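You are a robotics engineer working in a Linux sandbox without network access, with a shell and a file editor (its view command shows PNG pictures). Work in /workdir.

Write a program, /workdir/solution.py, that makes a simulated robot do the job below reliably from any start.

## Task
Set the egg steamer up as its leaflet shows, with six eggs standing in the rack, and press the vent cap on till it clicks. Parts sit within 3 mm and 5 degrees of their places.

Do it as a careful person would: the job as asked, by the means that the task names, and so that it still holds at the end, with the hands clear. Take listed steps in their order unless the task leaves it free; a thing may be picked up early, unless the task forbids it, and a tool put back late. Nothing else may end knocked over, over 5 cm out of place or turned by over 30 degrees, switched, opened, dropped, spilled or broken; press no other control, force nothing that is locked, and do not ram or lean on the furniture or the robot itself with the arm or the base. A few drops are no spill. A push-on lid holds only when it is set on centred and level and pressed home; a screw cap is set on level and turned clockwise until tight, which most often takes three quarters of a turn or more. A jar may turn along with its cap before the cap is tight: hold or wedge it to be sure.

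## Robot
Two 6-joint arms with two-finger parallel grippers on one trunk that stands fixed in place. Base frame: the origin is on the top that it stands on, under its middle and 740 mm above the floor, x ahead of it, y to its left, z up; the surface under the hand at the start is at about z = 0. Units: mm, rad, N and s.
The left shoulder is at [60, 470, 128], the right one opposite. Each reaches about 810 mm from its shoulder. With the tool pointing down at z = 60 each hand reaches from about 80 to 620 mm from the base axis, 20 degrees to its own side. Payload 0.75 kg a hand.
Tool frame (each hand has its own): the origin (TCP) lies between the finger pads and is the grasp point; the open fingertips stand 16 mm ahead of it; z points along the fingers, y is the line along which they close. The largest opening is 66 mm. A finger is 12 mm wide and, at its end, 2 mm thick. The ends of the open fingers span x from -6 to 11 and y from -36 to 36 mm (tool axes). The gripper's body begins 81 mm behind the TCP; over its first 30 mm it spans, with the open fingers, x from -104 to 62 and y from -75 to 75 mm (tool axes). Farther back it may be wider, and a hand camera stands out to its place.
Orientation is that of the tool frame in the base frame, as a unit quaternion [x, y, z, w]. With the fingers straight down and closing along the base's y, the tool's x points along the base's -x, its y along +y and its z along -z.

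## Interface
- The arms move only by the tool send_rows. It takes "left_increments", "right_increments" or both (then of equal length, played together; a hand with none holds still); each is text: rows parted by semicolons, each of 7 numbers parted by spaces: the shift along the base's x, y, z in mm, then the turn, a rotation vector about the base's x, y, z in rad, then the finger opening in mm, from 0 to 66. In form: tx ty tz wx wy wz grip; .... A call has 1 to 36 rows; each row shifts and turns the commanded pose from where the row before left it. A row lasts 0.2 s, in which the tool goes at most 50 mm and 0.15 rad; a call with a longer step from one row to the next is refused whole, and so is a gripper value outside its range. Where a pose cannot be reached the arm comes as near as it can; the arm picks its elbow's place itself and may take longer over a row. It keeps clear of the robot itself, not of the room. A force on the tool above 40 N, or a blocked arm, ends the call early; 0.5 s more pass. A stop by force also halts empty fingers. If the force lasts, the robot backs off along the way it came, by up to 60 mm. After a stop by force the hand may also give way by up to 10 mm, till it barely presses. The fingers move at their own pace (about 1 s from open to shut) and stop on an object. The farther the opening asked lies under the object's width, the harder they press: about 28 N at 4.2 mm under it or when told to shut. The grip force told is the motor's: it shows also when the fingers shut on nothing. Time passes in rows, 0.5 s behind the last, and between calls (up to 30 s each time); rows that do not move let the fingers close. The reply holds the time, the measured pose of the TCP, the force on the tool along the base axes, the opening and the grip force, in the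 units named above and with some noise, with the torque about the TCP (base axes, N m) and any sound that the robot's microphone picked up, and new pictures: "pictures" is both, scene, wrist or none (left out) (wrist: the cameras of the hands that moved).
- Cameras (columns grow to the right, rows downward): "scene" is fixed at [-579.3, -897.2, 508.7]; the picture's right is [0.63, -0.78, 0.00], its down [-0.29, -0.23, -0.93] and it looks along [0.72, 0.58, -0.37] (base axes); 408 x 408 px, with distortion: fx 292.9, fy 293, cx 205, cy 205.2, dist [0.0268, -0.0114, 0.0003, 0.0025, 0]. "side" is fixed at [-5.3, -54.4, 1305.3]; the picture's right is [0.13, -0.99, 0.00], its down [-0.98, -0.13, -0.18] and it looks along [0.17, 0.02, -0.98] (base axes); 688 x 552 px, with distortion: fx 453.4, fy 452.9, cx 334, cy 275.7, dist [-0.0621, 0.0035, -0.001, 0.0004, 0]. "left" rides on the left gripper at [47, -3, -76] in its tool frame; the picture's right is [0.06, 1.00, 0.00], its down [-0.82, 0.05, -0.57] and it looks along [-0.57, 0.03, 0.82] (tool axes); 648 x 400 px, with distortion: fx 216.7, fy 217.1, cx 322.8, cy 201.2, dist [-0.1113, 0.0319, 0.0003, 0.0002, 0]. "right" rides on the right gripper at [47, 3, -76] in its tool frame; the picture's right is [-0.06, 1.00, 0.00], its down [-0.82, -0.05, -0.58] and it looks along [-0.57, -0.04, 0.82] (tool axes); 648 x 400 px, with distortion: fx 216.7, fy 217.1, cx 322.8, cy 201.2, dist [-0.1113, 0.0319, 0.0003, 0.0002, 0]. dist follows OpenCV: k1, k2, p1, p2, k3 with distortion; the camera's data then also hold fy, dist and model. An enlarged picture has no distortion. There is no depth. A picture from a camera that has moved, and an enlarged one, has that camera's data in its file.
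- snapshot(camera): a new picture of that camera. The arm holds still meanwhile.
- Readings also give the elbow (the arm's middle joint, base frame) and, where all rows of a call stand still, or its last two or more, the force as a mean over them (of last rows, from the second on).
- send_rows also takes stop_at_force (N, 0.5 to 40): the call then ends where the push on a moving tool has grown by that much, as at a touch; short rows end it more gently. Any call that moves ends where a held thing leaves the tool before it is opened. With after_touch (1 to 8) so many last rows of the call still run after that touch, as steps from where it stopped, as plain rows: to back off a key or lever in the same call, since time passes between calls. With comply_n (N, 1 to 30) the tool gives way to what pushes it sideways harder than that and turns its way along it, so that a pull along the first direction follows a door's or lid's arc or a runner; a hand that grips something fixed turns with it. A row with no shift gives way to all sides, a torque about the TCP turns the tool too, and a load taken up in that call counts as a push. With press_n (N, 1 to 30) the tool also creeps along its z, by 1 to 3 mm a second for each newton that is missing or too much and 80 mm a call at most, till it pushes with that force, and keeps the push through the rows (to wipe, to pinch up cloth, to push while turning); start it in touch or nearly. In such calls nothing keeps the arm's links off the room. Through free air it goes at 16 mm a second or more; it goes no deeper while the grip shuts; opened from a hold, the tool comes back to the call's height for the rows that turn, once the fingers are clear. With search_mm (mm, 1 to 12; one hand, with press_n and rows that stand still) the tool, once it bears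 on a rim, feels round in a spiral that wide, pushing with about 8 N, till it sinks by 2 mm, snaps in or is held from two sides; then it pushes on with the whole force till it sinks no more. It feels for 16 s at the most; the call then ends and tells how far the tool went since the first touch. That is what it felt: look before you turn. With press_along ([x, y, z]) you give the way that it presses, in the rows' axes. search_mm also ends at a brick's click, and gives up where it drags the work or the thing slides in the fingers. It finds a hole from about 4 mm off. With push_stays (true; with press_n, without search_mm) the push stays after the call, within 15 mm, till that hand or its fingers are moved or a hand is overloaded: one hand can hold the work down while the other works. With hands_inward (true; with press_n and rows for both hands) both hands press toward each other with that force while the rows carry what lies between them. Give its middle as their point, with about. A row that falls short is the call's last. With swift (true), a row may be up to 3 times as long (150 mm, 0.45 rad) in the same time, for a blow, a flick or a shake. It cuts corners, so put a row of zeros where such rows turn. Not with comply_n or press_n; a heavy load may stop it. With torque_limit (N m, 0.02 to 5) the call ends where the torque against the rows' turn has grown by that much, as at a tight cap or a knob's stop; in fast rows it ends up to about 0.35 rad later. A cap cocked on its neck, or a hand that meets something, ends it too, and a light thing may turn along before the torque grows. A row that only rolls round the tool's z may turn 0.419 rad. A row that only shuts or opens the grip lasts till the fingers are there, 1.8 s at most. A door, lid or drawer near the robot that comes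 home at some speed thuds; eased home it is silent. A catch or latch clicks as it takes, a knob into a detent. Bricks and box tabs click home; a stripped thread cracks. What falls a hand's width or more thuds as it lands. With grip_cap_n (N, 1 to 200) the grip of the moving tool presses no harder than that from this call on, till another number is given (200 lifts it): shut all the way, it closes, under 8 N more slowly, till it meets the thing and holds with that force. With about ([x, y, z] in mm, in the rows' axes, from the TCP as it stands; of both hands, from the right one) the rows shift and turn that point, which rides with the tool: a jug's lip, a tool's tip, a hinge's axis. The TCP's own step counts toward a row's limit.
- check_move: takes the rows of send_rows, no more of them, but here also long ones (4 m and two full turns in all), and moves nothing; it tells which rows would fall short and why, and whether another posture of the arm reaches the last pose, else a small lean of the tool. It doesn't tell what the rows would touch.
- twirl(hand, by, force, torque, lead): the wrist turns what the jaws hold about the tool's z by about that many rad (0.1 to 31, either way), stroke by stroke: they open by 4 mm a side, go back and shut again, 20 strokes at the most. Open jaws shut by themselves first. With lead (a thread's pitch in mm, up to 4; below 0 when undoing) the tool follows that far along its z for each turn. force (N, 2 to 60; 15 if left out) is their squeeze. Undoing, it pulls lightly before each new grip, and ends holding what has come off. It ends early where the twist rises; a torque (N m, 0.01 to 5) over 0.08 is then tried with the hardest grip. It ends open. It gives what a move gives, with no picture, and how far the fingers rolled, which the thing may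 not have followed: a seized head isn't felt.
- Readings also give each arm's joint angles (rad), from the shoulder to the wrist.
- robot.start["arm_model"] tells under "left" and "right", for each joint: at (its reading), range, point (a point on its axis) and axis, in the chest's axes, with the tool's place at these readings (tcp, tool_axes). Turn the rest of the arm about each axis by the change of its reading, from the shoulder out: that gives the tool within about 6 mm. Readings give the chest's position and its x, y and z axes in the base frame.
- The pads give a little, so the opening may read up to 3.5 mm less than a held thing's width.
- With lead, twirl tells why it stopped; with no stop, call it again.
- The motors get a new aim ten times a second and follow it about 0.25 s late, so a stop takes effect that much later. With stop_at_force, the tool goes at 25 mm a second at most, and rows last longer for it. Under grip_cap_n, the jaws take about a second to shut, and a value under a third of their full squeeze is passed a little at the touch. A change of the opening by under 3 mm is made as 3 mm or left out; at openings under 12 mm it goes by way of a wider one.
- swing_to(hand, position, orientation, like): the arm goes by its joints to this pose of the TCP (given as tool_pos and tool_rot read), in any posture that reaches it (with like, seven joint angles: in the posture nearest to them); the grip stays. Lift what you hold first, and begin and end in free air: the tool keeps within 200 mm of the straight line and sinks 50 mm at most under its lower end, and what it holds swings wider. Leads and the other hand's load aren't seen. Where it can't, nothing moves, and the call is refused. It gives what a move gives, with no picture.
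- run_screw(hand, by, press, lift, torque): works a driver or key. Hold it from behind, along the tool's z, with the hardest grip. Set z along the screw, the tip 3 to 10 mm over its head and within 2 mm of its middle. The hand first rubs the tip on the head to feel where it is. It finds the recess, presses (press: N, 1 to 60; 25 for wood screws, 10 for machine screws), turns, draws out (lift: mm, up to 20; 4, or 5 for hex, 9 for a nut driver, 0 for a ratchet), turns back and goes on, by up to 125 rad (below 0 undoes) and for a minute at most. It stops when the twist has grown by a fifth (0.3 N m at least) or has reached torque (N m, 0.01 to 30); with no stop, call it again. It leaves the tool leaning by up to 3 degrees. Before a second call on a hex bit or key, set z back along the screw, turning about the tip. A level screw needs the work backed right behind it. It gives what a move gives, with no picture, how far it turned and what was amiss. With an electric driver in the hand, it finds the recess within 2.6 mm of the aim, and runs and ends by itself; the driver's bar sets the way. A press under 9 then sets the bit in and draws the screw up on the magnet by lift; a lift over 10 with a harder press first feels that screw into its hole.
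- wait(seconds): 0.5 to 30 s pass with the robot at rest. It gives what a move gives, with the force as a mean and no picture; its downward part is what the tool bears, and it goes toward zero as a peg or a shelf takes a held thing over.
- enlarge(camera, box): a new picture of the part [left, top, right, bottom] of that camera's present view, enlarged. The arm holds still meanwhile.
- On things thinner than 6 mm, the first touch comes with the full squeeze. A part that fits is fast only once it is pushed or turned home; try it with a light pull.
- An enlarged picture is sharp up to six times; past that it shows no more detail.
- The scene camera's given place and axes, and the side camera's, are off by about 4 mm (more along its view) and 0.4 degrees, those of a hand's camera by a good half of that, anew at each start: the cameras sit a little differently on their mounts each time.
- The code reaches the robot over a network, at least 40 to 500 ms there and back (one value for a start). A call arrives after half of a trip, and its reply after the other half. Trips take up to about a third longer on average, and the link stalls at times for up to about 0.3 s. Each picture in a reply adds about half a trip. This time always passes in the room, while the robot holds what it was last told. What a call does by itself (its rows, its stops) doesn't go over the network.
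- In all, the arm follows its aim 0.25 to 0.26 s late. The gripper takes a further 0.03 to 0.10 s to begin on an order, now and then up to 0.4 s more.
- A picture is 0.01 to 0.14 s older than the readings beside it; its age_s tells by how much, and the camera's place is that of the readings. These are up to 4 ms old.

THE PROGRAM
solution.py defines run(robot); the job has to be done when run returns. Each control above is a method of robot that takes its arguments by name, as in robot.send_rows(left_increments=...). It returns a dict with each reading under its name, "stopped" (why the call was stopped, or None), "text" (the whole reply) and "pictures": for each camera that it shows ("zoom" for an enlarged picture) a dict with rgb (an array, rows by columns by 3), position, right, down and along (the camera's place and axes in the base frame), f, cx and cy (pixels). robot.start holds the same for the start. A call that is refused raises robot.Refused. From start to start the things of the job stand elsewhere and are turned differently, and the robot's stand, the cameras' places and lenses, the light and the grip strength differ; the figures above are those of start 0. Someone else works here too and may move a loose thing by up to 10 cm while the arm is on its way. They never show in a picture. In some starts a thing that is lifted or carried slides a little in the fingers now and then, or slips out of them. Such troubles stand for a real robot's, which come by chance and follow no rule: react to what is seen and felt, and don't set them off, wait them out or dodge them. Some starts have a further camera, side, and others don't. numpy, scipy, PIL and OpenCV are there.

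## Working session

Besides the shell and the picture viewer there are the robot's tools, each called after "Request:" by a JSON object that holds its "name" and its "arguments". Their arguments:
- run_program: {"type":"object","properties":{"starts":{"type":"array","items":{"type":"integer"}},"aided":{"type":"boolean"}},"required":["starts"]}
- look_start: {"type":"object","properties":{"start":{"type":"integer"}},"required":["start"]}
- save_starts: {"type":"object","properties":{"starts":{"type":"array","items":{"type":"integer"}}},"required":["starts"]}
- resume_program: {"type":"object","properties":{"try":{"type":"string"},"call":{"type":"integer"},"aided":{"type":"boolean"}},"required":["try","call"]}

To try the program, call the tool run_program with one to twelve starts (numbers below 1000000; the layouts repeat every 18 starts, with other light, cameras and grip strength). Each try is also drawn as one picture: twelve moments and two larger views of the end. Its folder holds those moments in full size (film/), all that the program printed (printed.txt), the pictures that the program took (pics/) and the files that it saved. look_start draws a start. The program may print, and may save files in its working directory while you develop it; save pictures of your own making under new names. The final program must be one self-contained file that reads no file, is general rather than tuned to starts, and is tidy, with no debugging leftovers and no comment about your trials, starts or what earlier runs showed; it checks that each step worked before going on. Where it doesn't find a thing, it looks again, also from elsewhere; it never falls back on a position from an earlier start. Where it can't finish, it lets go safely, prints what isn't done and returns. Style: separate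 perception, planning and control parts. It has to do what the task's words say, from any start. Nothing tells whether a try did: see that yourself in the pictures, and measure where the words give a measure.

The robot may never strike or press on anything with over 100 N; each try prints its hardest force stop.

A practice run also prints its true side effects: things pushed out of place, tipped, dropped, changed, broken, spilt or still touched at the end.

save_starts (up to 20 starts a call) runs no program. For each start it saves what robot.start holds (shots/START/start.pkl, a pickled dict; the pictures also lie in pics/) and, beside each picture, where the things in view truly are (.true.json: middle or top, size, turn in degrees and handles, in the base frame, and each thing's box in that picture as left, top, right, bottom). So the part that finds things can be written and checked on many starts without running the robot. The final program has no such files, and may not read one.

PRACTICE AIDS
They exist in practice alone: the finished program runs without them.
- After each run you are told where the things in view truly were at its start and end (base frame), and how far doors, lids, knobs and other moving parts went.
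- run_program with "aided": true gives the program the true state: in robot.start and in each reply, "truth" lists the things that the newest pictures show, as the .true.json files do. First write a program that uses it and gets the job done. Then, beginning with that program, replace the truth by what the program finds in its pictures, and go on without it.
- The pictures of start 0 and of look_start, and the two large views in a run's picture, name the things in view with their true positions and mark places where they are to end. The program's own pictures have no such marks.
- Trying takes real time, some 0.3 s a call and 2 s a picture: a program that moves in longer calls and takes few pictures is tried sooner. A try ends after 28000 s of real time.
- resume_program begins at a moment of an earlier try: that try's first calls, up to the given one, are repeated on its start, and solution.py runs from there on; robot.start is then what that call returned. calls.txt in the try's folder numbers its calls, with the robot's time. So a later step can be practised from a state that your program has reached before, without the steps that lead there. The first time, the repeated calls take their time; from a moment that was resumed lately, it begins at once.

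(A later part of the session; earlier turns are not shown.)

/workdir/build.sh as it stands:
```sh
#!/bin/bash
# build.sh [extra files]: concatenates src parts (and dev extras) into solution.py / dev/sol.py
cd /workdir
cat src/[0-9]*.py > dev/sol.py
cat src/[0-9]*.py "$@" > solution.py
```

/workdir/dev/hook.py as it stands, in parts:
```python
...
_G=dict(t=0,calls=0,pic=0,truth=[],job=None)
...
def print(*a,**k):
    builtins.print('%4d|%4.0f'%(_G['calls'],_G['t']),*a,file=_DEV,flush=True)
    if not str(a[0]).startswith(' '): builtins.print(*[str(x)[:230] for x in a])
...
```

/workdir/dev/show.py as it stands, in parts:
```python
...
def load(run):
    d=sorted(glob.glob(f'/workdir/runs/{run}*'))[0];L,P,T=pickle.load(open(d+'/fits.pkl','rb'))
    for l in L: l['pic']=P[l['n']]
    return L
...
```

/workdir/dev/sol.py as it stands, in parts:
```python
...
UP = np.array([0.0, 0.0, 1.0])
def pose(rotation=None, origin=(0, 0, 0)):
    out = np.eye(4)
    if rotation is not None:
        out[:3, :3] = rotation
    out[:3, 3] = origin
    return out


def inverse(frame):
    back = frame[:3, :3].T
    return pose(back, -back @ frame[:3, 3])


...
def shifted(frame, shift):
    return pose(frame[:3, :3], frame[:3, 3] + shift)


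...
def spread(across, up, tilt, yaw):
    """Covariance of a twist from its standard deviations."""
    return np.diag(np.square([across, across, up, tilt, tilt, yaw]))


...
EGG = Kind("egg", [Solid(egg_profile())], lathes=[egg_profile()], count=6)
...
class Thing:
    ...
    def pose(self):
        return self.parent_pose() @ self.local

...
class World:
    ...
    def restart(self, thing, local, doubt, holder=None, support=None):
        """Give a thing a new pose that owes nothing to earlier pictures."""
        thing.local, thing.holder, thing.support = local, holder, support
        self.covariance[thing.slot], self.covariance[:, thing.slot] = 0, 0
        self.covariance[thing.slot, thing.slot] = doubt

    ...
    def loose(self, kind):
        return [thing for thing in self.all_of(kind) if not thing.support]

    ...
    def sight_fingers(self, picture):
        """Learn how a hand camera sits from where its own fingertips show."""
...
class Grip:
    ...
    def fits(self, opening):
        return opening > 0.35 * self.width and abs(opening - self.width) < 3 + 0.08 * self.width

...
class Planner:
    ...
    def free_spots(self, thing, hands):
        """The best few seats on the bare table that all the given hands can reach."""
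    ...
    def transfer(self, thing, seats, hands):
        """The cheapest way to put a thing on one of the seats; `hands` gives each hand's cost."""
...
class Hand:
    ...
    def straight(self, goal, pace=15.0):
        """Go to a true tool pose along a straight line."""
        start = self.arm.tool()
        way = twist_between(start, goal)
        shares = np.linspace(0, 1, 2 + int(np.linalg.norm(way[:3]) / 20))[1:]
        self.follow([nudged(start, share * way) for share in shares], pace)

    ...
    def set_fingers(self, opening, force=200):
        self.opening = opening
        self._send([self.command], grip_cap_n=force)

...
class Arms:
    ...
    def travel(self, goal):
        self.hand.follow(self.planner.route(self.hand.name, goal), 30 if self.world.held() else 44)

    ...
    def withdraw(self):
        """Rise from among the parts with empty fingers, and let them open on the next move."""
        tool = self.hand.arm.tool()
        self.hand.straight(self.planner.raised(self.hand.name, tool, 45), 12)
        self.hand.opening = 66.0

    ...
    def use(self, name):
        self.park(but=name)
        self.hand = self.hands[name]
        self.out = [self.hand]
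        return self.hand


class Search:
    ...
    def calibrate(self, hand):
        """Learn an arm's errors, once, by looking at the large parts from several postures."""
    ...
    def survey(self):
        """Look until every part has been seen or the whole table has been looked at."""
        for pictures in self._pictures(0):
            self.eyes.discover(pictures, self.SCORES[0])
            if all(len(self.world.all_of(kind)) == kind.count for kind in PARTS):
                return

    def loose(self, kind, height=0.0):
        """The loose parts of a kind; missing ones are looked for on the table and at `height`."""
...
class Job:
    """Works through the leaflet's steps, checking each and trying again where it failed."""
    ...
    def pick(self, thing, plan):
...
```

Request:
{"name": "run_program", "arguments": {"starts": [11,12,14,15,16,17], "aided": true}}

```text
start 11: the program ran to its end; ended at 1202 s after 526 calls; force stops 0; side effects: steamer egg3 broken; picture: runs/032_start11/film.png
truly, at the start (base frame, mm): steamer base middle [240.0, -23.0, 26.0], turned -114.0 degrees; water dish middle [194.0, 244.0, 10.0], turned -18.0 degrees; egg rack middle [416.0, 228.0, 17.0], turned -97.0 degrees; clear collar middle [211.0, -290.0, 30.0], turned -54.0 degrees; upper tier middle [445.0, -240.0, 18.0], turned -89.0 degrees; omelette cup middle [433.0, -397.0, 13.0], turned -68.0 degrees; omelette cup middle [206.0, -501.0, 13.0], turned -21.0 degrees; steamer lid middle [451.0, 12.0, 32.0], turned -89.0 degrees; white egg middle [270.0, 444.0, 36.0], turned 2.0 degrees; white egg middle [329.0, 446.0, 36.0], turned 2.0 degrees; white egg middle [509.0, 428.0, 28.0], turned -44.0 degrees; white egg middle [48.0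, 282.0, 28.0], turned 89.0 degrees; white egg middle [331.0, 388.0, 36.0], turned 2.0 degrees; white egg middle [390.0, 391.0, 36.0], turned 2.0 degrees; vent cap middle [347.0, -491.0, 8.0], turned 124.0 degrees; steamer leaflet middle [638.0, -97.0, 133.0], turned -90.0 degrees
truly, at the end (base frame, mm): steamer base middle [240.0, -23.0, 26.0], turned -114.0 degrees; water dish middle [242.0, -25.0, 31.0], turned -114.0 degrees; egg rack middle [241.0, -23.0, 60.0], turned -114.0 degrees; clear collar middle [211.0, -290.0, 30.0], turned -54.0 degrees; upper tier middle [445.0, -240.0, 18.0], turned -89.0 degrees; omelette cup middle [433.0, -397.0, 13.0], turned -68.0 degrees; omelette cup middle [206.0, -501.0, 13.0], turned -21.0 degrees; steamer lid middle [451.0, 12.0, 32.0], turned -89.0 degrees; white egg middle [191.0, -65.0, 62.0], turned -53.0 degrees; white egg middle [291.0, 20.0, 63.0], turned -97.0 degrees; white egg middle [244.0, -88.0, 63.0], turned -158.0 degrees; white egg middle [-8550.0, 3650.0, -60740.0], turned 91.0 degrees; white egg middle [268.0, -34.0, 61.0], turned -84.0 degrees; white egg middle [215.0, -11.0, 63.0], turned -125.0 degrees; vent cap middle [347.0, -491.0, 8.0], turned 124.0 degrees; whipper bowl middle [280.0, 695.0, 38.0], turned -90.0 degrees
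Trying again, as the left hand was stopped in row 6 (left hand): the held thing left the tool; the commanded pose is now the measured one.
Trying again, as the egg is not where it was seen.
Trying again, as the egg is not where it was seen.
Stopped, as no egg was found. Not done: egg, clear collar, upper tier, omelette cup, omelette cup, lid, vent cap.
cpu 450 t 1202 calls 526

start 12: the program ran to its end; ended at 776 s after 386 calls; force stops 0; side effects: none; picture: runs/032_start12/film.png
truly, at the start (base frame, mm): steamer base middle [210.0, -5.0, 26.0], turned 155.0 degrees; water dish middle [276.0, 223.0, 10.0], turned -90.0 degrees; egg rack middle [413.0, 249.0, 17.0], turned -89.0 degrees; clear collar middle [275.0, -240.0, 30.0], turned -92.0 degrees; upper tier middle [443.0, -230.0, 18.0], turned -89.0 degrees; omelette cup middle [149.0, -327.0, 13.0], turned 157.0 degrees; omelette cup middle [429.0, -399.0, 13.0], turned 74.0 degrees; steamer lid middle [440.0, -1.0, 32.0], turned -85.0 degrees; white egg middle [93.0, 275.0, 28.0], turned -83.0 degrees; white egg middle [535.0, 404.0, 28.0], turned -177.0 degrees; white egg middle [574.0, 297.0, 28.0], turned 159.0 degrees; white egg middle [281.0, 396.0, 36.0], turned 0.0 degrees; white egg middle [106.0, 155.0, 28.0], turned 19.0 degrees; white egg middle [399.0, 524.0, 28.0], turned 8.0 degrees; vent cap middle [221.0, -427.0, 8.0], turned -41.0 degrees; steamer leaflet middle [640.0, -30.0, 133.0], turned -89.0 degrees
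truly, at the end (base frame, mm): steamer base middle [210.0, -5.0, 26.0], turned 155.0 degrees; water dish middle [209.0, -7.0, 31.0], turned -25.0 degrees; egg rack middle [209.0, -7.0, 60.0], turned -25.0 degrees; clear collar middle [209.0, -7.0, 73.0], turned -25.0 degrees; upper tier middle [208.0, -8.0, 114.0], turned -25.0 degrees; omelette cup middle [254.0, -29.0, 113.0], turned 177.0 degrees; omelette cup middle [162.0, 14.0, 113.0], turned 167.0 degrees; steamer lid middle [208.0, -7.0, 139.0], turned -25.0 degrees; white egg middle [197.0, -33.0, 61.0], turned -115.0 degrees; white egg middle [168.0, 44.0, 61.0], turned 155.0 degrees; white egg middle [250.0, -58.0, 62.0], turned -109.0 degrees; white egg middle [275.0, -6.0, 63.0], turned 19.0 degrees; white egg middle [221.0, 19.0, 62.0], turned -3.0 degrees; white egg middle [143.0, -8.0, 62.0], turned -118.0 degrees; vent cap middle [208.0, -7.0, 169.0], turned -5.0 degrees; whipper bowl middle [280.0, 695.0, 38.0], turned -90.0 degrees
Trying again, as the upper tier is not where it was seen.
The steamer is set up and its vent cap has clicked.
cpu 117 t 776 calls 386

start 14: the program ran to its end; ended at 978 s after 469 calls; force stops 0; side effects: none; picture: runs/032_start14/film.png
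truly, at the start (base frame, mm): steamer base middle [245.0, 20.0, 26.0], turned -102.0 degrees; water dish middle [181.0, 285.0, 10.0], turned 28.0 degrees; egg rack middle [423.0, 292.0, 17.0], turned -91.0 degrees; clear collar middle [100.0, -262.0, 30.0], turned -4.0 degrees; upper tier middle [439.0, -193.0, 18.0], turned -91.0 degrees; omelette cup middle [288.0, -445.0, 13.0], turned 166.0 degrees; omelette cup middle [412.0, -446.0, 13.0], turned 5.0 degrees; steamer lid middle [437.0, 66.0, 32.0], turned -87.0 degrees; white egg middle [281.0, 504.0, 36.0], turned 0.0 degrees; white egg middle [193.0, 444.0, 28.0], turned 25.0 degrees; white egg middle [572.0, 429.0, 28.0], turned -22.0 degrees; white egg middle [281.0, 446.0, 36.0], turned 0.0 degrees; white egg middle [340.0, 446.0, 36.0], turned 0.0 degrees; white egg middle [399.0, 446.0, 36.0], turned 0.0 degrees; vent cap middle [360.0, -380.0, 8.0], turned 101.0 degrees; steamer leaflet middle [639.0, 50.0, 133.0], turned -90.0 degrees
truly, at the end (base frame, mm): steamer base middle [245.0, 20.0, 26.0], turned -102.0 degrees; water dish middle [248.0, 20.0, 31.0], turned -102.0 degrees; egg rack middle [247.0, 20.0, 60.0], turned -102.0 degrees; clear collar middle [247.0, 19.0, 73.0], turned 78.0 degrees; upper tier middle [247.0, 19.0, 114.0], turned -102.0 degrees; omelette cup middle [237.0, -30.0, 113.0], turned -103.0 degrees; omelette cup middle [257.0, 67.0, 113.0], turned 113.0 degrees; steamer lid middle [247.0, 19.0, 139.0], turned -102.0 degrees; white egg middle [206.0, -32.0, 63.0], turned -58.0 degrees; white egg middle [231.0, 84.0, 63.0], turned -33.0 degrees; white egg middle [287.0, 71.0, 62.0], turned 75.0 degrees; white egg middle [275.0, 14.0, 61.0], turned 18.0 degrees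; white egg middle [219.0, 26.0, 63.0], turned -57.0 degrees; white egg middle [263.0, -44.0, 62.0], turned -169.0 degrees; vent cap middle [247.0, 19.0, 169.0], turned 62.0 degrees; whipper bowl middle [280.0, 745.0, 38.0], turned -90.0 degrees
Trying again, as the clear collar is not in its place.
Trying again, as the left hand was stopped in row 4 (left hand): the held thing left the tool; the commanded pose is now the measured one.
Trying again, as the left hand was out of reach.
The steamer is set up and its vent cap has clicked.
cpu 146 t 978 calls 469

start 15: the program ran to its end; ended at 1091 s after 468 calls; force stops 0; side effects: none; picture: runs/032_start15/film.png
truly, at the start (base frame, mm): steamer base middle [236.0, -114.0, 26.0], turned -91.0 degrees; water dish middle [267.0, 122.0, 10.0], turned -81.0 degrees; egg rack middle [449.0, 146.0, 17.0], turned -94.0 degrees; clear collar middle [238.0, -369.0, 30.0], turned 119.0 degrees; upper tier middle [441.0, -342.0, 18.0], turned -86.0 degrees; omelette cup middle [184.0, -584.0, 13.0], turned 174.0 degrees; omelette cup middle [450.0, -545.0, 13.0], turned 67.0 degrees; steamer lid middle [431.0, -91.0, 32.0], turned -86.0 degrees; white egg middle [281.0, 354.0, 36.0], turned 0.0 degrees; white egg middle [528.0, 321.0, 28.0], turned -31.0 degrees; white egg middle [399.0, 354.0, 36.0], turned 0.0 degrees; white egg middle [144.0, 299.0, 28.0], turned -67.0 degrees; white egg middle [91.0, 125.0, 28.0], turned 120.0 degrees; white egg middle [399.0, 296.0, 36.0], turned 0.0 degrees; vent cap middle [312.0, -526.0, 8.0], turned -54.0 degrees; funnel middle [425.0, 507.0, 61.0], turned -90.0 degrees
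truly, at the end (base frame, mm): steamer base middle [236.0, -114.0, 26.0], turned -91.0 degrees; water dish middle [237.0, -114.0, 31.0], turned 89.0 degrees; egg rack middle [238.0, -114.0, 60.0], turned -90.0 degrees; clear collar middle [238.0, -115.0, 73.0], turned 89.0 degrees; upper tier middle [238.0, -115.0, 114.0], turned -91.0 degrees; omelette cup middle [238.0, -165.0, 113.0], turned -111.0 degrees; omelette cup middle [238.0, -65.0, 113.0], turned 170.0 degrees; steamer lid middle [238.0, -116.0, 139.0], turned -90.0 degrees; white egg middle [209.0, -55.0, 62.0], turned -90.0 degrees; white egg middle [209.0, -173.0, 61.0], turned 30.0 degrees; white egg middle [267.0, -173.0, 63.0], turned -46.0 degrees; white egg middle [209.0, -114.0, 62.0], turned -174.0 degrees; white egg middle [267.0, -114.0, 63.0], turned 44.0 degrees; white egg middle [267.0, -55.0, 61.0], turned 90.0 degrees; vent cap middle [238.0, -116.0, 169.0], turned 5.0 degrees; whipper base middle [298.0, 800.0, 72.0], turned -90.0 degrees
Trying again, as the egg rack is not where it was seen.
Trying again, as the egg rack is not in its place.
The steamer is set up and its vent cap has clicked.
cpu 165 t 1091 calls 468

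start 16: the program ran to its end; ended at 1184 s after 525 calls; force stops 0; side effects: none; picture: runs/032_start16/film.png
truly, at the start (base frame, mm): steamer base middle [263.0, -46.0, 26.0], turned -95.0 degrees; water dish middle [286.0, 200.0, 10.0], turned -91.0 degrees; egg rack middle [444.0, 200.0, 17.0], turned -90.0 degrees; clear collar middle [219.0, -301.0, 30.0], turned 93.0 degrees; upper tier middle [432.0, -297.0, 18.0], turned -99.0 degrees; omelette cup middle [204.0, -509.0, 13.0], turned -63.0 degrees; omelette cup middle [337.0, -521.0, 13.0], turned 129.0 degrees; steamer lid middle [440.0, -40.0, 32.0], turned -87.0 degrees; white egg middle [65.0, 280.0, 28.0], turned -135.0 degrees; white egg middle [339.0, 399.0, 36.0], turned 0.0 degrees; white egg middle [398.0, 399.0, 36.0], turned 0.0 degrees; white egg middle [483.0, 368.0, 28.0], turned -63.0 degrees; white egg middle [340.0, 341.0, 36.0], turned 0.0 degrees; white egg middle [171.0, 302.0, 28.0], turned -95.0 degrees; vent cap middle [463.0, -550.0, 8.0], turned -107.0 degrees; wooden egg stand middle [340.0, 370.0, 11.0], turned 0.0 degrees
truly, at the end (base frame, mm): steamer base middle [263.0, -46.0, 26.0], turned -95.0 degrees; water dish middle [265.0, -47.0, 31.0], turned 85.0 degrees; egg rack middle [265.0, -47.0, 60.0], turned -96.0 degrees; clear collar middle [265.0, -47.0, 73.0], turned 85.0 degrees; upper tier middle [264.0, -48.0, 114.0], turned -95.0 degrees; omelette cup middle [260.0, -98.0, 113.0], turned 67.0 degrees; omelette cup middle [269.0, 2.0, 113.0], turned -123.0 degrees; steamer lid middle [265.0, -47.0, 139.0], turned 85.0 degrees; white egg middle [236.0, -44.0, 61.0], turned -66.0 degrees; white egg middle [241.0, 15.0,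 63.0], turned -50.0 degrees; white egg middle [230.0, -103.0, 61.0], turned 84.0 degrees; white egg middle [287.0, -108.0, 62.0], turned 85.0 degrees; white egg middle [299.0, 9.0, 61.0], turned -6.0 degrees; white egg middle [293.0, -49.0, 62.0], turned 149.0 degrees; vent cap middle [265.0, -47.0, 169.0], turned 8.0 degrees; whipper bowl middle [280.0, 645.0, 38.0], turned -90.0 degrees
Trying again, as the egg is not in its place.
Trying again, as the right hand was stopped in row 9 (right hand): the held thing left the tool; the commanded pose is now the measured one.
Trying again, as the clear collar is not where it was seen.
The steamer is set up and its vent cap has clicked.
cpu 144 t 1184 calls 525

start 17: the program ran to its end; ended at 884 s after 425 calls; force stops 0; side effects: none; picture: runs/032_start17/film.png
truly, at the start (base frame, mm): steamer base middle [207.0, -49.0, 26.0], turned 23.0 degrees; water dish middle [261.0, 211.0, 10.0], turned -93.0 degrees; egg rack middle [437.0, 234.0, 17.0], turned -76.0 degrees; clear collar middle [126.0, -285.0, 30.0], turned -179.0 degrees; upper tier middle [440.0, -260.0, 18.0], turned -82.0 degrees; omelette cup middle [345.0, -502.0, 13.0], turned 63.0 degrees; omelette cup middle [258.0, -426.0, 13.0], turned -84.0 degrees; steamer lid middle [440.0, -9.0, 32.0], turned -94.0 degrees; white egg middle [81.0, 264.0, 28.0], turned 80.0 degrees; white egg middle [336.0, 472.0, 36.0], turned -3.0 degrees; white egg middle [73.0, 140.0, 28.0], turned 78.0 degrees; white egg middle [586.0, 384.0, 28.0], turned -144.0 degrees; white egg middle [333.0, 414.0, 36.0], turned -3.0 degrees; white egg middle [392.0, 411.0, 36.0], turned -3.0 degrees; vent cap middle [362.0, -413.0, 8.0], turned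 105.0 degrees; wooden egg stand middle [335.0, 443.0, 11.0], turned -3.0 degrees
truly, at the end (base frame, mm): steamer base middle [207.0, -49.0, 26.0], turned 23.0 degrees; water dish middle [205.0, -47.0, 31.0], turned 23.0 degrees; egg rack middle [206.0, -48.0, 60.0], turned -157.0 degrees; clear collar middle [205.0, -48.0, 73.0], turned -157.0 degrees; upper tier middle [205.0, -48.0, 114.0], turned 24.0 degrees; omelette cup middle [159.0, -69.0, 113.0], turned 163.0 degrees; omelette cup middle [251.0, -28.0, 113.0], turned -77.0 degrees; steamer lid middle [205.0, -49.0, 139.0], turned -156.0 degrees; white egg middle [194.0, -21.0, 62.0], turned 105.0 degrees; white egg middle [271.0, -51.0, 62.0], turned -38.0 degrees; white egg middle [217.0, -74.0, 61.0], turned 113.0 degrees; white egg middle [248.0, 3.0, 62.0], turned -104.0 degrees; white egg middle [140.0, -44.0, 63.0], turned -52.0 degrees; white egg middle [163.0, -98.0, 61.0], turned -97.0 degrees; vent cap middle [205.0, -49.0, 169.0], turned 144.0 degrees; whipper bowl middle [280.0, 695.0, 38.0], turned -90.0 degrees
Trying again, as the egg rack is not in its place.
The steamer is set up and its vent cap has clicked.
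cpu 122 t 884 calls 425
```

```bash
cd /workdir && for s in 11 14 16; do echo == $s; grep -E "PLAN|Trying|OFF|SLIDE|ADJUST|REPLY" runs/032_start$s/dev.txt | cut -c1-220; done; python dev/final.py 032; cat dev/lg dev/hist.py
```

```text
== 11
  44| 118  PLAN water dish [187. 243.  -0.] left cost 14.4 tilt 0.24 
  70| 178  PLAN egg rack [410. 229.   0.] left cost 1.9 tilt 0.00 
  90| 218  PLAN egg [ 41. 280.  26.] left cost 4.6 tilt 0.00 
 101| 240    REPLY stopped in row 6 (left hand): the held thing left the tool; the commanded pose is now the measured one {'heard': 'crash', 'stopped in row 6 (left hand)': 'the held thing left the tool; the commanded po
 101| 240 Trying again, as the left hand was stopped in row 6 (left hand): the held thing left the tool; the commanded pose is now the measured one.
 222| 516  PLAN egg [326. 389.  28.] left cost 6.7 tilt 0.00 
 242| 565  PLAN egg [385. 392.  28.] left cost 3.6 tilt 0.00 
 266| 620  PLAN egg [501. 426.  26.] left cost 8.1 tilt 0.20 
 288| 671  ADJUST egg rack [ 0.9  1.4 43.2]
 302| 702  PLAN egg [265. 446.  28.] left cost 6.3 tilt 0.00 
 324| 751  PLAN egg [323. 448.  28.] left cost 3.9 tilt 0.00 
 351| 809  PLAN egg [424. 685.  26.] left cost 5.4 tilt 0.00 
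 353| 817 Trying again, as the egg is not where it was seen.
 360| 826  PLAN egg [429. 675.  22.] left cost 5.7 tilt 0.00 
 362| 841 Trying again, as the egg is not where it was seen.
== 14
  17|  10  PLAN water dish [183. 287.   0.] left cost 13.9 tilt 0.24 
  42| 109  PLAN egg rack [428. 293.   0.] left cost 1.9 tilt 0.00 
  64| 153  PLAN egg [286. 446.  29.] left cost 7.7 tilt 0.00 
  96| 209  PLAN egg [345. 447.  28.] left cost 7.4 tilt 0.00 
 118| 257  ADJUST egg rack [ 1.2  1.3 43.4]
 138| 289  PLAN egg [404. 447.  28.] left cost 4.6 tilt 0.00 
 162| 330  PLAN egg [284. 505.  28.] left cost 3.8 tilt 0.00 
 188| 372  PLAN egg [571. 428.  26.] left cost 6.7 tilt 0.00 
 215| 420  PLAN egg [194. 441.  27.] left cost 9.1 tilt 0.20 
 237| 464  PLAN clear collar [ 103. -263.    0.] right cost 5.4 tilt 0.00 
 267| 535  SLIDE clear collar [ 0.5 -0.4  1. ] [0.8 2.7] lean 0.9 yaw -0.2
 267| 535 Trying again, as the clear collar is not in its place.
 268| 540  ADJUST egg rack [ 1.3  0.8 43.4]
 280| 562  ADJUST clear collar [ 1.1  0.2 44. ]
 299| 609  PLAN upper tier [ 442. -191.    0.] right cost 2.0 tilt 0.00 
 329| 667  PLAN omelette cup [ 291. -444.    0.] right cost 3.0 tilt 0.00 
 351| 713  PLAN omelette cup [ 416. -445.    0.] right cost 9.9 tilt 0.30 
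 373| 761  PLAN lid [439.  68.  -0.] left cost 5.2 tilt 0.00 
 384| 792    REPLY stopped in row 4 (left hand): the held thing left the tool; the commanded pose is now the measured one {'stopped in row 4 (left hand)': 'the held thing left the tool; the commanded pose is now the meas
 384| 792 Trying again, as the left hand was stopped in row 4 (left hand): the held thing left the tool; the commanded pose is now the measured one.
 387| 798    REPLY None {'left hand out of reach, approached as far as the arm can': 'row 2 (row 2: the arm is stretched; short by 9.0 mm and 0.0 rad)'} [-2.2, 2.9, -2.4] [0.2, -0.9, 1.0]
 387| 798 Trying again, as the left hand was out of reach.
 393| 808  PLAN lid [441.  72.   0.] left cost 2.2 tilt 0.00 
 435| 899  PLAN vent cap [ 363. -379.   -0.] right cost 8.3 tilt 0.15 
 463| 960    REPLY None {'heard': 'snap'} [-0.2, 1.0, 0.2] [3.2, 9.9, 15.3]
== 16
  18|  13  PLAN water dish [297. 195.  -0.] left cost 13.8 tilt 0.24 
  46| 120  PLAN egg rack [453. 202.   0.] left cost 2.1 tilt 0.00 
  76| 181  PLAN egg [180. 303.  27.] left cost 7.7 tilt 0.20 
  98| 230  ADJUST egg rack [-0.1  1.4 43.3]
 115| 269  PLAN egg [ 75. 281.  27.] left cost 3.4 tilt 0.00 
 137| 315  PLAN egg [491. 371.  26.] left cost 13.8 tilt 0.40 
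 167| 388  OFF egg [2.  1.  3.5] [2.2 6.9] lean 9.2 yaw 0.0
 167| 388 Trying again, as the egg is not in its place.
 168| 392  PLAN egg [ 299. -102.   62.] right cost 9.1 tilt 0.16 
 198| 474  PLAN egg [406. 401.  31.] left cost 11.8 tilt 0.20 
 223| 540  ADJUST egg rack [ 1.9  1.3 43.4]
 237| 570  PLAN egg [348. 342.  31.] left cost 5.4 tilt 0.00 
 264| 626  PLAN egg [ 296. -104.   62.] right cost 8.6 tilt 0.11 
 275| 663    REPLY stopped in row 9 (right hand): the held thing left the tool; the commanded pose is now the measured one {'stopped in row 9 (right hand)': 'the held thing left the tool; the commanded pose is now the me
 275| 663 Trying again, as the right hand was stopped in row 9 (right hand): the held thing left the tool; the commanded pose is now the measured one.
 280| 672  PLAN egg [ 295. -107.   61.] right cost 4.7 tilt 0.00 
 308| 730  ADJUST egg rack [-2.2  1.1 43.3]
 321| 758  PLAN egg [347. 400.  30.] left cost 6.8 tilt 0.00 
 344| 809  PLAN egg [ 295. -104.   61.] right cost 8.1 tilt 0.06 
 367| 864  PLAN clear collar [ 227. -299.    0.] right cost 2.2 tilt 0.00 
 372| 873 Trying again, as the clear collar is not where it was seen.
 378| 880  PLAN clear collar [ 268. -334.   -0.] right cost 2.2 tilt 0.00 
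 402| 933  PLAN upper tier [ 440. -296.    0.] right cost 2.0 tilt 0.00 
 425| 977  PLAN omelette cup [ 211. -507.    0.] right cost 4.0 tilt 0.00 
 446|1019  PLAN omelette cup [ 345. -519.    0.] right cost 3.1 tilt 0.00 
 474|1075  PLAN lid [447. -39.  -0.] right cost 3.1 tilt 0.00 
 498|1127  PLAN vent cap [ 471. -548.   -0.] right cost 2.4 tilt 0.00 
 519|1168    REPLY None {'heard': 'snap'} [-0.7, 0.1, -0.5] [5.0, 8.3, 12.2]
032_start11 eggs 62/t1 63/t1 63/t1 61/t0 63/t1 | dish 1,1,31 t0 | rack 0,-1,60 t0 | collar 256,80,30 t0 | tier 115,274,18 t0 | lid -118,177,32 t0 | cap 384,286,8 t0 | cups 13 t0 13 t0
032_start12 eggs 61/t0 61/t0 62/t1 63/t0 62/t1 62/t4 | dish 0,0,31 t0 | rack 0,0,60 t0 | collar 0,0,73 t0 | tier 1,2,114 t0 | lid 1,1,139 t0 | cap 1,1,169 t0 | cups 113 t0 113 t0
032_start14 eggs 63/t1 63/t1 62/t2 61/t0 63/t0 62/t1 | dish -1,1,31 t0 | rack 0,0,60 t0 | collar 1,0,73 t0 | tier 1,0,114 t0 | lid 1,0,139 t0 | cap 1,0,169 t0 | cups 113 t0 113 t0
032_start15 eggs 62/t1 61/t0 63/t0 62/t1 63/t4 61/t0 | dish 0,-1,31 t0 | rack 0,0,60 t0 | collar 1,0,73 t0 | tier 1,0,114 t0 | lid 2,0,139 t0 | cap 2,0,169 t0 | cups 113 t0 113 t0
032_start16 eggs 61/t0 63/t2 61/t0 62/t3 61/t0 62/t1 | dish 1,0,31 t0 | rack 1,0,60 t0 | collar 1,0,73 t0 | tier 2,-1,114 t0 | lid 1,0,139 t0 | cap 1,0,169 t0 | cups 113 t0 113 t0
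032_start17 eggs 62/t1 62/t2 61/t0 62/t0 63/t1 61/t0 | dish -1,1,31 t0 | rack -1,-1,60 t0 | collar -1,0,73 t0 | tier -1,0,114 t0 | lid -2,-1,139 t0 | cap -2,-1,169 t0 | cups 113 t0 113 t0
#!/bin/bash
# lg run from to [regex]: compact log between call numbers
f=$(ls -d /workdir/runs/$1 | head -1)/dev.txt
awk -F'|' -v a=$2 -v b=$3 '$1>=a && $1<=b' $f | grep -v "REPLY \['\(taken\|[0-9.]* times\)" | grep -E "${4:-.}" | sed -E 's/ +/ /g; s/\[ /[/g; s/ \]/]/g; s/true tilt/tt/; s/yawerr/ye/; s/omelette //; s/steamer //; s/water //; s/clear //; s/upper //; s/egg rack/rack/; s/\| *[0-9]+ / /; s/-0\.( |\])/0\1/g; s/\.( |\])/\1/g' | cut -c1-${W:-170}
"""hist.py run name [from to]: changes of a part's truth (relative to the base, in the base's axes, when near it)"""
import sys,glob,pickle,numpy as np
d=sorted(glob.glob(f'/workdir/runs/{sys.argv[1]}*'))[0];L,P,T=pickle.load(open(d+'/fits.pkl','rb'))
a,b=(int(sys.argv[3]),int(sys.argv[4])) if len(sys.argv)>3 else (0,9999);last=None;out=[]
for c,t,tr in T:
    if a<=c<=b:
        s=sorted((*[round(v) for v in o['centre']],'y%.0f'%o['yaw'] if sys.argv[2] not in('egg','cup','cap') else '','t%s'%o['tilt']) for o in tr if o['name'].split()[-1]==sys.argv[2] and (sys.argv[2]!='egg' or 55<o['centre'][2]<66))
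        if s and s!=last: out.append('#%d '%c+' '.join('(%d %d %d %s%s)'%x for x in s));last=s
print(('\n' if sys.argv[2]=='egg' else '; ').join(out))
```

View /workdir/runs/032_start11/film.png

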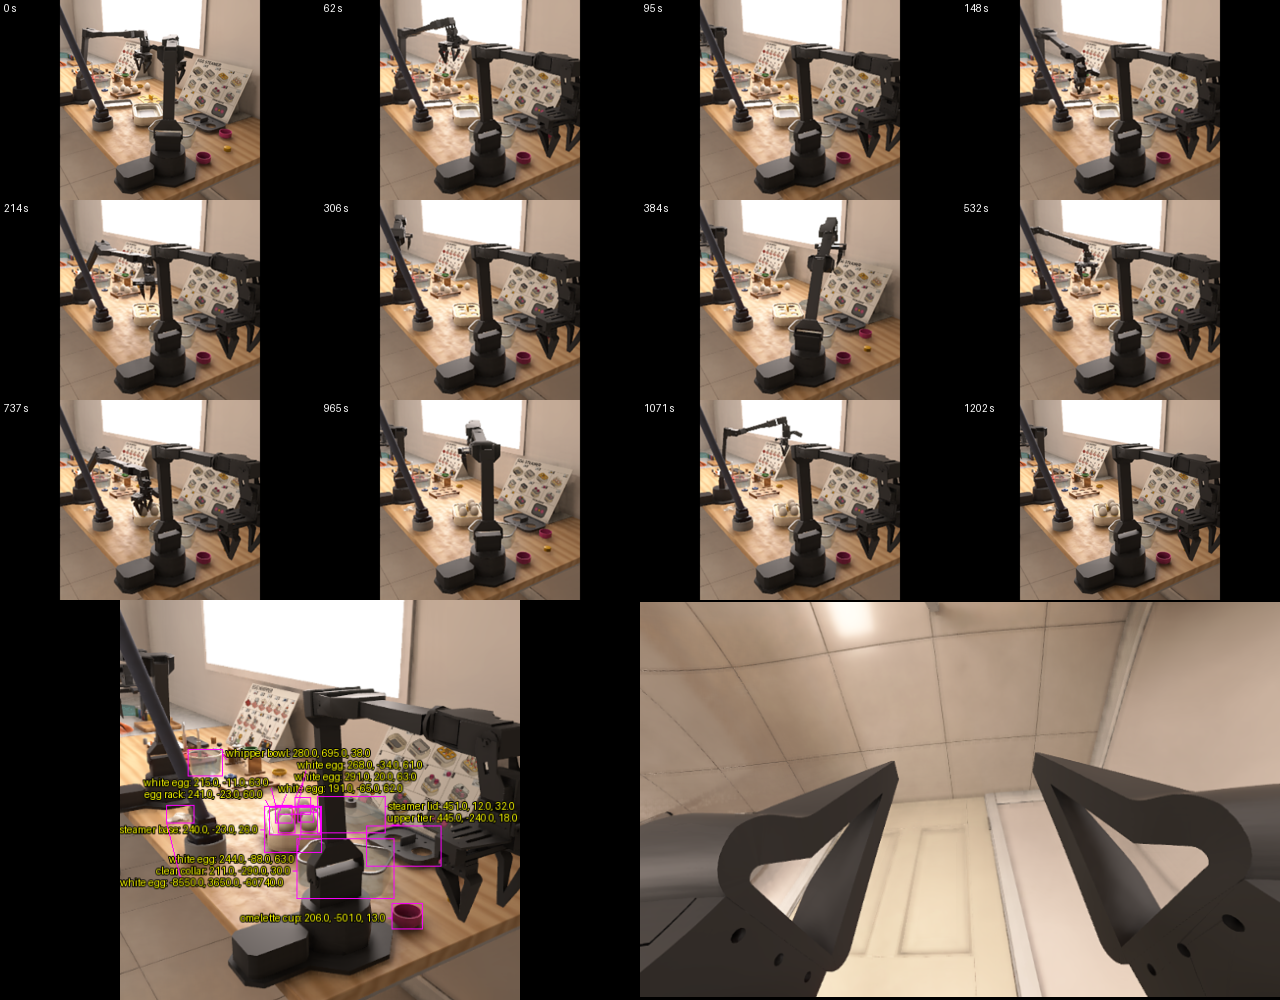

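```bash
cd /workdir && W=230 dev/lg 032_start11 90 103; sed -n 90,103p runs/032_start11/calls.txt; python - <<'E'
import pickle,numpy as np
np.set_printoptions(suppress=True,precision=1,linewidth=200)
L,P,T=pickle.load(open('/workdir/runs/032_start11/fits.pkl','rb'))
for c,t,tr in T:
    if 88<=c<=106: print(c,t,[(o['centre'],o['tilt']) for o in tr if o['name']=='white egg' and o['centre'][0]<200],[o['name'] for o in tr if 'egg' in o['name'] and o['name'] not in('white egg','egg rack')])
for m in pickle.load(open('/workdir/runs/032_start11/moves.pkl','rb')):
    if 88<=m['call']<=106: print(m['call'],m['t'],m['way'],m['F'])
E
```

```text
 90 #90 JOINT 3 sc 0.74 wk 0.66 [0.5 0 0.6] [0 -0.1 0.1]
 90 -> base | err [-2.7 -2 -0.7] lean 0 tt 0 ye -0.1
 90 #90 left base sc 0.72 wk 0.57 seen 0.39 [0.3 0.1 0.4] [0 -0.1 0]
 90 #90 left base wide sc 0.72 wk 0.57 seen 0.39 [0.4 0.1 0.4] [0 0 -0.1]
 90 -> base | err [-2.7 -2 -0.7] lean 0 tt 0 ye -0.1
 90 #90 left rack sc 0.79 wk 0.73 seen 0.88 [0 0 0.2] [-0.2 0 0.2]
 90 #90 left rack wide sc 0.79 wk 0.74 seen 0.88 [0 0 0.2] [-0.2 0 0.2]
 90 -> rack | err [-5.5 -0.1 0] lean 0 tt 0 ye 0.1
 90 #90 left rack sc 0.79 wk 0.73 seen 0.89 [0 0 0] [0 0 0]
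 90 #90 left rack wide sc 0.79 wk 0.73 seen 0.89 [0 0 0] [0 0 0]
 90 -> rack | err [-5.5 -0.1 0.1] lean 0 tt 0 ye 0.1
 90 SEATED rack [0 0 0.2] [0.2 0.6] lean 0.2 yaw 0.2
 90 PLAN egg [41 280 26] left cost 4.6 tilt 0.00 
 92 #92 left egg wide sc 0.96 wk 0.90 seen 1.00 [0.3 1.4 -1] [-0.3 0 0]
 92 #92 left egg sc 0.96 wk 0.90 seen 1.00 [0.3 1.4 -1] [-0.1 0 0]
 92 -> egg | err [-7.1 -0.5 0] lean 0 tt 0 ye 0.0
 93 fingers (60,) 60.0 0.0
 95 #95 left egg sc 0.97 wk 0.92 seen 1.00 [-0.2 0.2 -0.3] [-0.1 0 0]
 95 -> egg | err [-7.2 -0.3 -0.2] lean 0 tt 0 ye 0.0
 97 settle 1.2/1.5 calls 2 [-0.5 0 -0.5] [0.2 -0.2 -0.2] F [0.5, 0.9, 0.3]
 98 fingers (0, 12) 40.8 10.7
 100 #100 left egg held sc 0.96 wk 0.90 seen 0.68 [0 0.2 -0.9] [0.1 0 0]
 100 -> egg | err [-6.7 -1.1 -1] lean 0 tt 0 ye 0.0
 101 REPLY stopped in row 6 (left hand): the held thing left the tool; the commanded pose is now the measured one {'heard': 'crash', 'stopped in row 6 (left hand)': 'the held thing left the tool; the commanded pose is now the meas
 101 Trying again, as the left hand was stopped in row 6 (left hand): the held thing left the tool; the commanded pose is now the measured one.
 102 fingers (49,) 49.4 0.1
90 217.8 s enlarge
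91 224.0 s send_rows
92 224.1 s enlarge
93 225.6 s send_rows
94 227.9 s send_rows
95 228.1 s enlarge
96 230.7 s send_rows
97 232.8 s send_rows
98 234.7 s send_rows
99 237.2 s send_rows
100 237.3 s enlarge
101 240.4 s send_rows
102 241.9 s send_rows
103 244.6 s send_rows
90 217.6 [([48.0, 282.0, 28.0], 0)] []
92 224.0 [([48.0, 282.0, 28.0], 0)] ['wooden egg stand']
95 227.9 [([48.0, 282.0, 28.0], 0)] ['wooden egg stand']
100 237.2 [([47.0, 282.0, 63.0], 0)] ['wooden egg stand']
105 246.9 [([-8550.0, 3650.0, -60740.0], 24)] ['wooden egg stand']
88 214.5 [ 0.  0. 45.  0.  0.  0.] [0.6, -1.6, -5.2]
89 217.6 [ 7.3 -5.6 47.7  0.  -0.   0.8] [0.8, -2.6, -0.6]
91 224.0 [-199.4  310.9  -41.9    0.     0.    -0.1] [0.8, 0.0, 4.4]
94 227.9 [ -1.    1.5 -49.2  -0.   -0.   -0. ] [0.8, -0.6, 5.5]
96 230.7 [  0.   -0.9 -45.   -0.   -0.   -0. ] [0.0, -0.3, 4.1]
97 232.8 [-0.9  1.1  0.6  0.   0.  -0. ] [0.5, 0.9, 0.3]
99 237.2 [ 0.  0. 35.  0.  0.  0.] [0.4, -0.4, -7.1]
103 244.6 [ 0.  0. 45.  0.  0.  0.] [0.3, -0.1, -5.2]
104 246.9 [ 2.5 31.6 42.3  0.  -0.  -0.4] [-0.6, -1.0, -2.5]
106 256.1 [ -2.5 527.7 -27.7  -0.   -0.   -3.1] [1.2, -0.8, -0.3]
```

```bash
cd /workdir && W=200 dev/lg 032_start14 373 396 ; echo; W=200 dev/lg 032_start16 264 282
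```

```text
 373 #373 JOINT 13 sc 0.72 wk 0.62 [-0.2 -0.2 -0.8] [-0.1 0 0]
 373 -> base | err [6.5 -0.2 -0.9] lean 0 tt 0 ye -0.1
 373 #373 right tier sc 0.80 wk 0.73 seen 0.47 [-0.2 0.1 -0.3] [0 0 0]
 373 -> tier | err [2.8 0.9 -0.1] lean 1 tt 0 ye 0.2
 373 #373 right tier sc 0.80 wk 0.73 seen 0.47 [0 0 -0.1] [0 0 0]
 373 #373 right tier wide sc 0.80 wk 0.73 seen 0.47 [0 0.1 -0.2] [0 -0.2 0]
 373 -> tier | err [2.8 0.9 -0.1] lean 1 tt 0 ye 0.2
 373 #373 right cup sc 0.94 wk 0.89 seen 1.00 [0.1 0.1 0] [0.1 0 0]
 373 -> cup | err [3.9 1.2 0.5] lean 1 tt 0 ye 0.0
 373 #373 right cup sc 0.93 wk 0.89 seen 1.00 [0.1 -1.3 0] [-0.1 -0.8 0]
 373 -> cup | err [3 0.6 0.4] lean 0 tt 0 ye 0.0
 373 SEATED cup [-1.2 -0.4 0] [1.3 0.4] lean 0.8 yaw 0.0
 373 PLAN lid [439 68 0] left cost 5.2 tilt 0.00 
 376 #376 left lid sc 0.89 wk 0.84 seen 0.85 [0.4 -1.1 -0.3] [0 0.1 0]
 376 -> lid | err [2.6 0.9 -0.7] lean 0 tt 0 ye 0.3
 377 fingers (54,) 53.6 0.1
 379 #379 left lid sc 0.91 wk 0.84 seen 0.73 [0.1 -0.2 -0.1] [0 0.1 0]
 379 -> lid | err [2.8 0.7 -0.7] lean 0 tt 0 ye 0.3
 380 settle 1.2/1.5 calls 1 [-0.4 -0.1 -0.4] [-0.4 -0.2 0.3] F [-1.1, 0.7, 2.8]
 381 fingers (0, 200) 32.8 30.5
 383 #383 left lid held sc 0.84 wk 0.78 seen 0.58 [-0.1 -0.3 0.1] [-0.1 0.1 0.1]
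 383 #383 left lid held wide sc 0.84 wk 0.78 seen 0.58 [-0.1 -0.3 0.1] [-0.1 0.1 0.1]
 383 -> lid | err [3 0.7 -0.8] lean 0 tt 0 ye 0.3
 384 REPLY stopped in row 4 (left hand): the held thing left the tool; the commanded pose is now the measured one {'stopped in row 4 (left hand)': 'the held thing left the tool; the commanded pose is 
 384 Trying again, as the left hand was stopped in row 4 (left hand): the held thing left the tool; the commanded pose is now the measured one.
 385 fingers (48,) 48.4 0.0
 387 REPLY None {'left hand out of reach, approached as far as the arm can': 'row 2 (row 2: the arm is stretched; short by 9.0 mm and 0.0 rad)'} [-2.2, 2.9, -2.4] [0.2, -0.9, 1.0]
 387 Trying again, as the left hand was out of reach.
 393 sighting #391 lid 0.68 [441 72 0] lean 0 | err [1.9 1.5 -0.5] lean 0 tt 0 ye 0.3
 393 #391 side lid sc 0.71 wk 0.67 seen 1.00 [0 0 0.1] [0 0 0.1]
 393 -> lid | err [2 1.6 -0.5] lean 0 tt 0 ye 0.4
 393 PLAN lid [441 72 0] left cost 2.2 tilt 0.00 
 395 #395 left lid sc 0.90 wk 0.84 seen 0.88 [0.6 -1 -0.2] [0 0 0]
 395 -> lid | err [2.4 0.9 -0.6] lean 0 tt 0 ye 0.5
 396 fingers (54,) 54.0 0.0

 264 #264 JOINT 8 sc 0.89 wk 0.83 [0.1 0 0] [0 0 0]
 264 -> base | err [11.6 0.5 -0.8] lean 0 tt 0 ye 0.1
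 264 #264 left base sc 0.92 wk 0.88 seen 0.43 [0 -0.1 0] [0 0 -0.1]
 264 -> base | err [11.6 0.4 -0.8] lean 0 tt 0 ye 0.1
 264 #264 left rack sc 0.91 wk 0.84 seen 0.35 [0.2 0.2 -0.1] [0 0 0]
 264 -> rack | err [7.3 1.1 0.1] lean 0 tt 0 ye 0.2
 264 #264 left egg sc 0.97 wk 0.92 seen 1.00 [0.1 0 0.3] [0 0.1 0]
 264 -> egg | err [7.6 1.7 1.2] lean 1 tt 0 ye 0.0
 264 #264 left egg sc 0.92 wk 0.84 seen 1.00 [-0.1 0 0.1] [-0.1 -0.1 0]
 264 -> egg | err [7 1 1.3] lean 1 tt 0 ye 0.0
 264 #264 left egg sc 0.79 wk 0.64 seen 1.00 [-0.1 0.2 0] [-0.2 -0.3 0]
 264 #264 left egg wide sc 0.86 wk 0.72 seen 1.00 [-0.6 1.4 2.2] [-4.7 -2.5 -0.1]
 264 -> egg | err [6.4 3 2.7] lean 6 tt 3 ye 0.0
 264 #264 left egg sc 0.97 wk 0.93 seen 1.00 [-0.4 -0.1 1.1] [-0.5 0.7 0]
 264 -> egg | err [6.8 0.4 0.2] lean 1 tt 1 ye 0.0
 264 #264 left egg sc 0.96 wk 0.91 seen 0.69 [0.1 0.1 0] [-0.8 0.8 0]
 264 -> egg | err [7.9 1.3 0.7] lean 2 tt 0 ye 0.0
 264 SEATED egg [-0.2 0.4 1] [0.4 1.3] lean 0.8 yaw 0.0
 264 PLAN egg [296 -104 62] right cost 8.6 tilt 0.11 
 268 #268 right egg wide sc 0.99 wk 0.95 seen 1.00 [0.4 -1.6 -2.9] [0.1 0 0]
 268 #268 right egg sc 0.99 wk 0.95 seen 1.00 [0 0 -2.9] [0.1 0 0]
 268 -> egg | err [7 1.1 0.4] lean 0 tt 3 ye 0.0
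 269 fingers (60,) 59.7 0.0
 271 #271 right egg sc 0.96 wk 0.91 seen 1.00 [-0.1 0 -0.9] [0 -0.4 0]
 271 -> egg | err [6.8 1.1 -0.2] lean 0 tt 3 ye 0.0
 273 settle 1.2/1.5 calls 2 [0.8 -0.2 0.2] [-0.1 0 0.2] F [0.0, -0.4, 5.0]
 274 fingers (0, 12) 41.0 9.8
 275 REPLY stopped in row 9 (right hand): the held thing left the tool; the commanded pose is now the measured one {'stopped in row 9 (right hand)': 'the held thing left the tool; the commanded pose i
 275 Trying again, as the right hand was stopped in row 9 (right hand): the held thing left the tool; the commanded pose is now the measured one.
 276 fingers (49,) 49.1 0.0
 279 #279 JOINT 6 sc 0.68 wk 0.56 [0.1 -0.8 -0.3] [-0.1 0 0]
 279 -> lid | err [7.3 0.6 -0.8] lean 0 tt 0 ye -0.0
 279 #279 right lid sc 0.65 wk 0.48 seen 0.83 [0 -0.5 -0.2] [-0.1 0 0]
 279 -> lid | err [7.4 0.6 -0.8] lean 0 tt 0 ye -0.0
 279 #279 right tier sc 0.80 wk 0.70 seen 0.79 [0.1 0.3 -0.3] [0 -0.1 0]
 279 -> tier | err [7.6 0.3 -0.3] lean 0 tt 0 ye -0.5
 280 sighting #280 egg 0.95 [295 -107 59] lean 0 | err [7.4 1.7 -0.5] lean 0 tt 3 ye 0.0
 280 #280 right egg sc 0.98 wk 0.93 seen 1.00 [0 0 2.2] [-0.1 0.1 0]
 280 -> egg | err [7.4 1.7 1.6] lean 0 tt 3 ye 0.0
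 280 PLAN egg [295 -107 61] right cost 4.7 tilt 0.00 
 282 #282 right egg wide sc 0.97 wk 0.93 seen 1.00 [0.2 0.1 -1.9] [-0.1 0.4 0]
 282 #282 right egg sc 0.97 wk 0.91 seen 1.00 [0.3 0 -1.6] [-0.1 0.4 0]
 282 -> egg | err [7.7 1.7 0.5] lean 0 tt 3 ye 0.0
```

```bash
cd /workdir && cat > dev/x_drop.py <<'E'

def _work(J):
    for hand in J.world.arms: J.world.sight_fingers(J.eyes.lenses[hand])
    J.search.survey();J.search.calibrate('left');hand=J.arms.use('left')
    for egg,h in zip(list(J.world.loose(EGG)),(25,38,50,62,75,90)):
        try:
            spots=J.planner.free_spots(egg,{'left'})
            plan=J.planner.transfer(egg,spots,{'left':0})
            J.pick(egg,plan)
            goal=shifted(plan.seat.pose()@inverse(egg.local),h*UP)
            J.arms.travel(goal);hand.straight(goal)
            print('drop',h,egg.pose()[:3,3]);hand.set_fingers(60);a=_G['reply'].get('heard')
            r=hand.robot.wait(seconds=4);print('heard',a,r.get('heard'))
            J.world.restart(egg,plan.seat.local,spread(5,1,.1,.1));J.arms.withdraw()
        except Mishap as m: print('mishap',m)
Job.work=_work
E
./build.sh dev/hook.py dev/x_drop.py; cat src/22_finding.py | sed -n '/^class Clutter/,$p'
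```

```text
class Clutter:
    """A map of how much the table shows beside the known parts: 0 is bare, 1 crowded."""

    CELL = Finder.CELL / 2

    def __init__(self):
        shape = np.ceil((TABLE[1] - TABLE[0]) / self.CELL).astype(int)[::-1] + 20
        self.total, self.views = np.zeros(shape), np.zeros(shape)

    def add(self, finder, things):
        z = 15.0
        colours, known = finder.from_above(z)
        gradients, noise = edge_field(colours)
        busy = np.float32(np.linalg.norm(gradients, axis=2) > 2.5 * noise)
        busy *= cv2.erode(known, np.ones((9, 9)))
        for thing in things:
            cells = (finder.cast(thing.points(), z) - finder.low) / self.CELL
            hull = cv2.convexHull(np.int32(cells))
            cv2.fillPoly(busy, [hull], 0)
            cv2.polylines(busy, [hull], True, 0, 10)
        column, row = np.round((finder.low - TABLE[0]) / self.CELL).astype(int)
        part = np.s_[row:row + len(busy), column:column + busy.shape[1]]
        self.total[part] += np.minimum(3 * cv2.GaussianBlur(busy, (0, 0), 5), 1) * known
        self.views[part] += known

    def around(self, points):
        """Clutter under each point; what has never been seen counts as half crowded."""
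        columns, rows = ((np.clip(points[:, :2], *TABLE) - TABLE[0]) / self.CELL).astype(int).T
        return (self.total[rows, columns] + 0.005) / (self.views[rows, columns] + 0.01)
```

Request:
{"name": "run_program", "arguments": {"starts": [12], "aided": true}}

```text
start 12: the program ran to its end; ended at 264 s after 113 calls; force stops 0; side effects: steamer egg0 broken; steamer egg1 broken; steamer egg2 broken; steamer egg3 broken; steamer egg5 broken; picture: runs/033_start12/film.png
truly, at the start (base frame, mm): steamer base middle [210.0, -5.0, 26.0], turned 155.0 degrees; water dish middle [276.0, 223.0, 10.0], turned -90.0 degrees; egg rack middle [413.0, 249.0, 17.0], turned -89.0 degrees; clear collar middle [275.0, -240.0, 30.0], turned -92.0 degrees; upper tier middle [443.0, -230.0, 18.0], turned -89.0 degrees; omelette cup middle [149.0, -327.0, 13.0], turned 157.0 degrees; omelette cup middle [429.0, -399.0, 13.0], turned 74.0 degrees; steamer lid middle [440.0, -1.0, 32.0], turned -85.0 degrees; white egg middle [93.0, 275.0, 28.0], turned -83.0 degrees; white egg middle [535.0, 404.0, 28.0], turned -177.0 degrees; white egg middle [574.0, 297.0, 28.0], turned 159.0 degrees; white egg middle [281.0, 396.0, 36.0], turned 0.0 degrees; white egg middle [106.0, 155.0, 28.0], turned 19.0 degrees; white egg middle [399.0, 524.0, 28.0], turned 8.0 degrees; vent cap middle [221.0, -427.0, 8.0], turned -41.0 degrees; steamer leaflet middle [640.0, -30.0, 133.0], turned -89.0 degrees
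truly, at the end (base frame, mm): steamer base middle [210.0, -5.0, 26.0], turned 155.0 degrees; water dish middle [276.0, 223.0, 10.0], turned -90.0 degrees; egg rack middle [413.0, 249.0, 17.0], turned -89.0 degrees; clear collar middle [275.0, -240.0, 30.0], turned -92.0 degrees; upper tier middle [443.0, -230.0, 18.0], turned -89.0 degrees; omelette cup middle [149.0, -327.0, 13.0], turned 157.0 degrees; omelette cup middle [429.0, -399.0, 13.0], turned 74.0 degrees; steamer lid middle [440.0, -1.0, 32.0], turned -85.0 degrees; white egg middle [-8550.0, 650.0, -60740.0], turned -71.0 degrees; white egg middle [-8550.0, 1650.0, -60740.0], turned 164.0 degrees; white egg middle [478.0, 397.0, 28.0], turned -68.0 degrees; white egg middle [-8550.0, 3650.0, -60740.0], turned -30.0 degrees; white egg middle [129.0, 172.0, 28.0], turned 21.0 degrees; white egg middle [102.0, 248.0, 35.0], turned -177.0 degrees; vent cap middle [221.0, -427.0, 8.0], turned -41.0 degrees; whipper bowl middle [280.0, 695.0, 38.0], turned -90.0 degrees
drop 25 [125.1 174.9  51. ]
heard None None
drop 38 [325.9  98.5  62.8]
heard crash None
drop 50 [149.4 274.7  74.6]
heard crash None
drop 62 [200.4 124.7  87.8]
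heard crash None
drop 75 [475.1 400.3 100.5]
heard crash None
drop 90 [ 99.3 250.3 114.7]
heard crash, thud None
The steamer is set up and its vent cap has clicked.
cpu 49 t 264 calls 113
```

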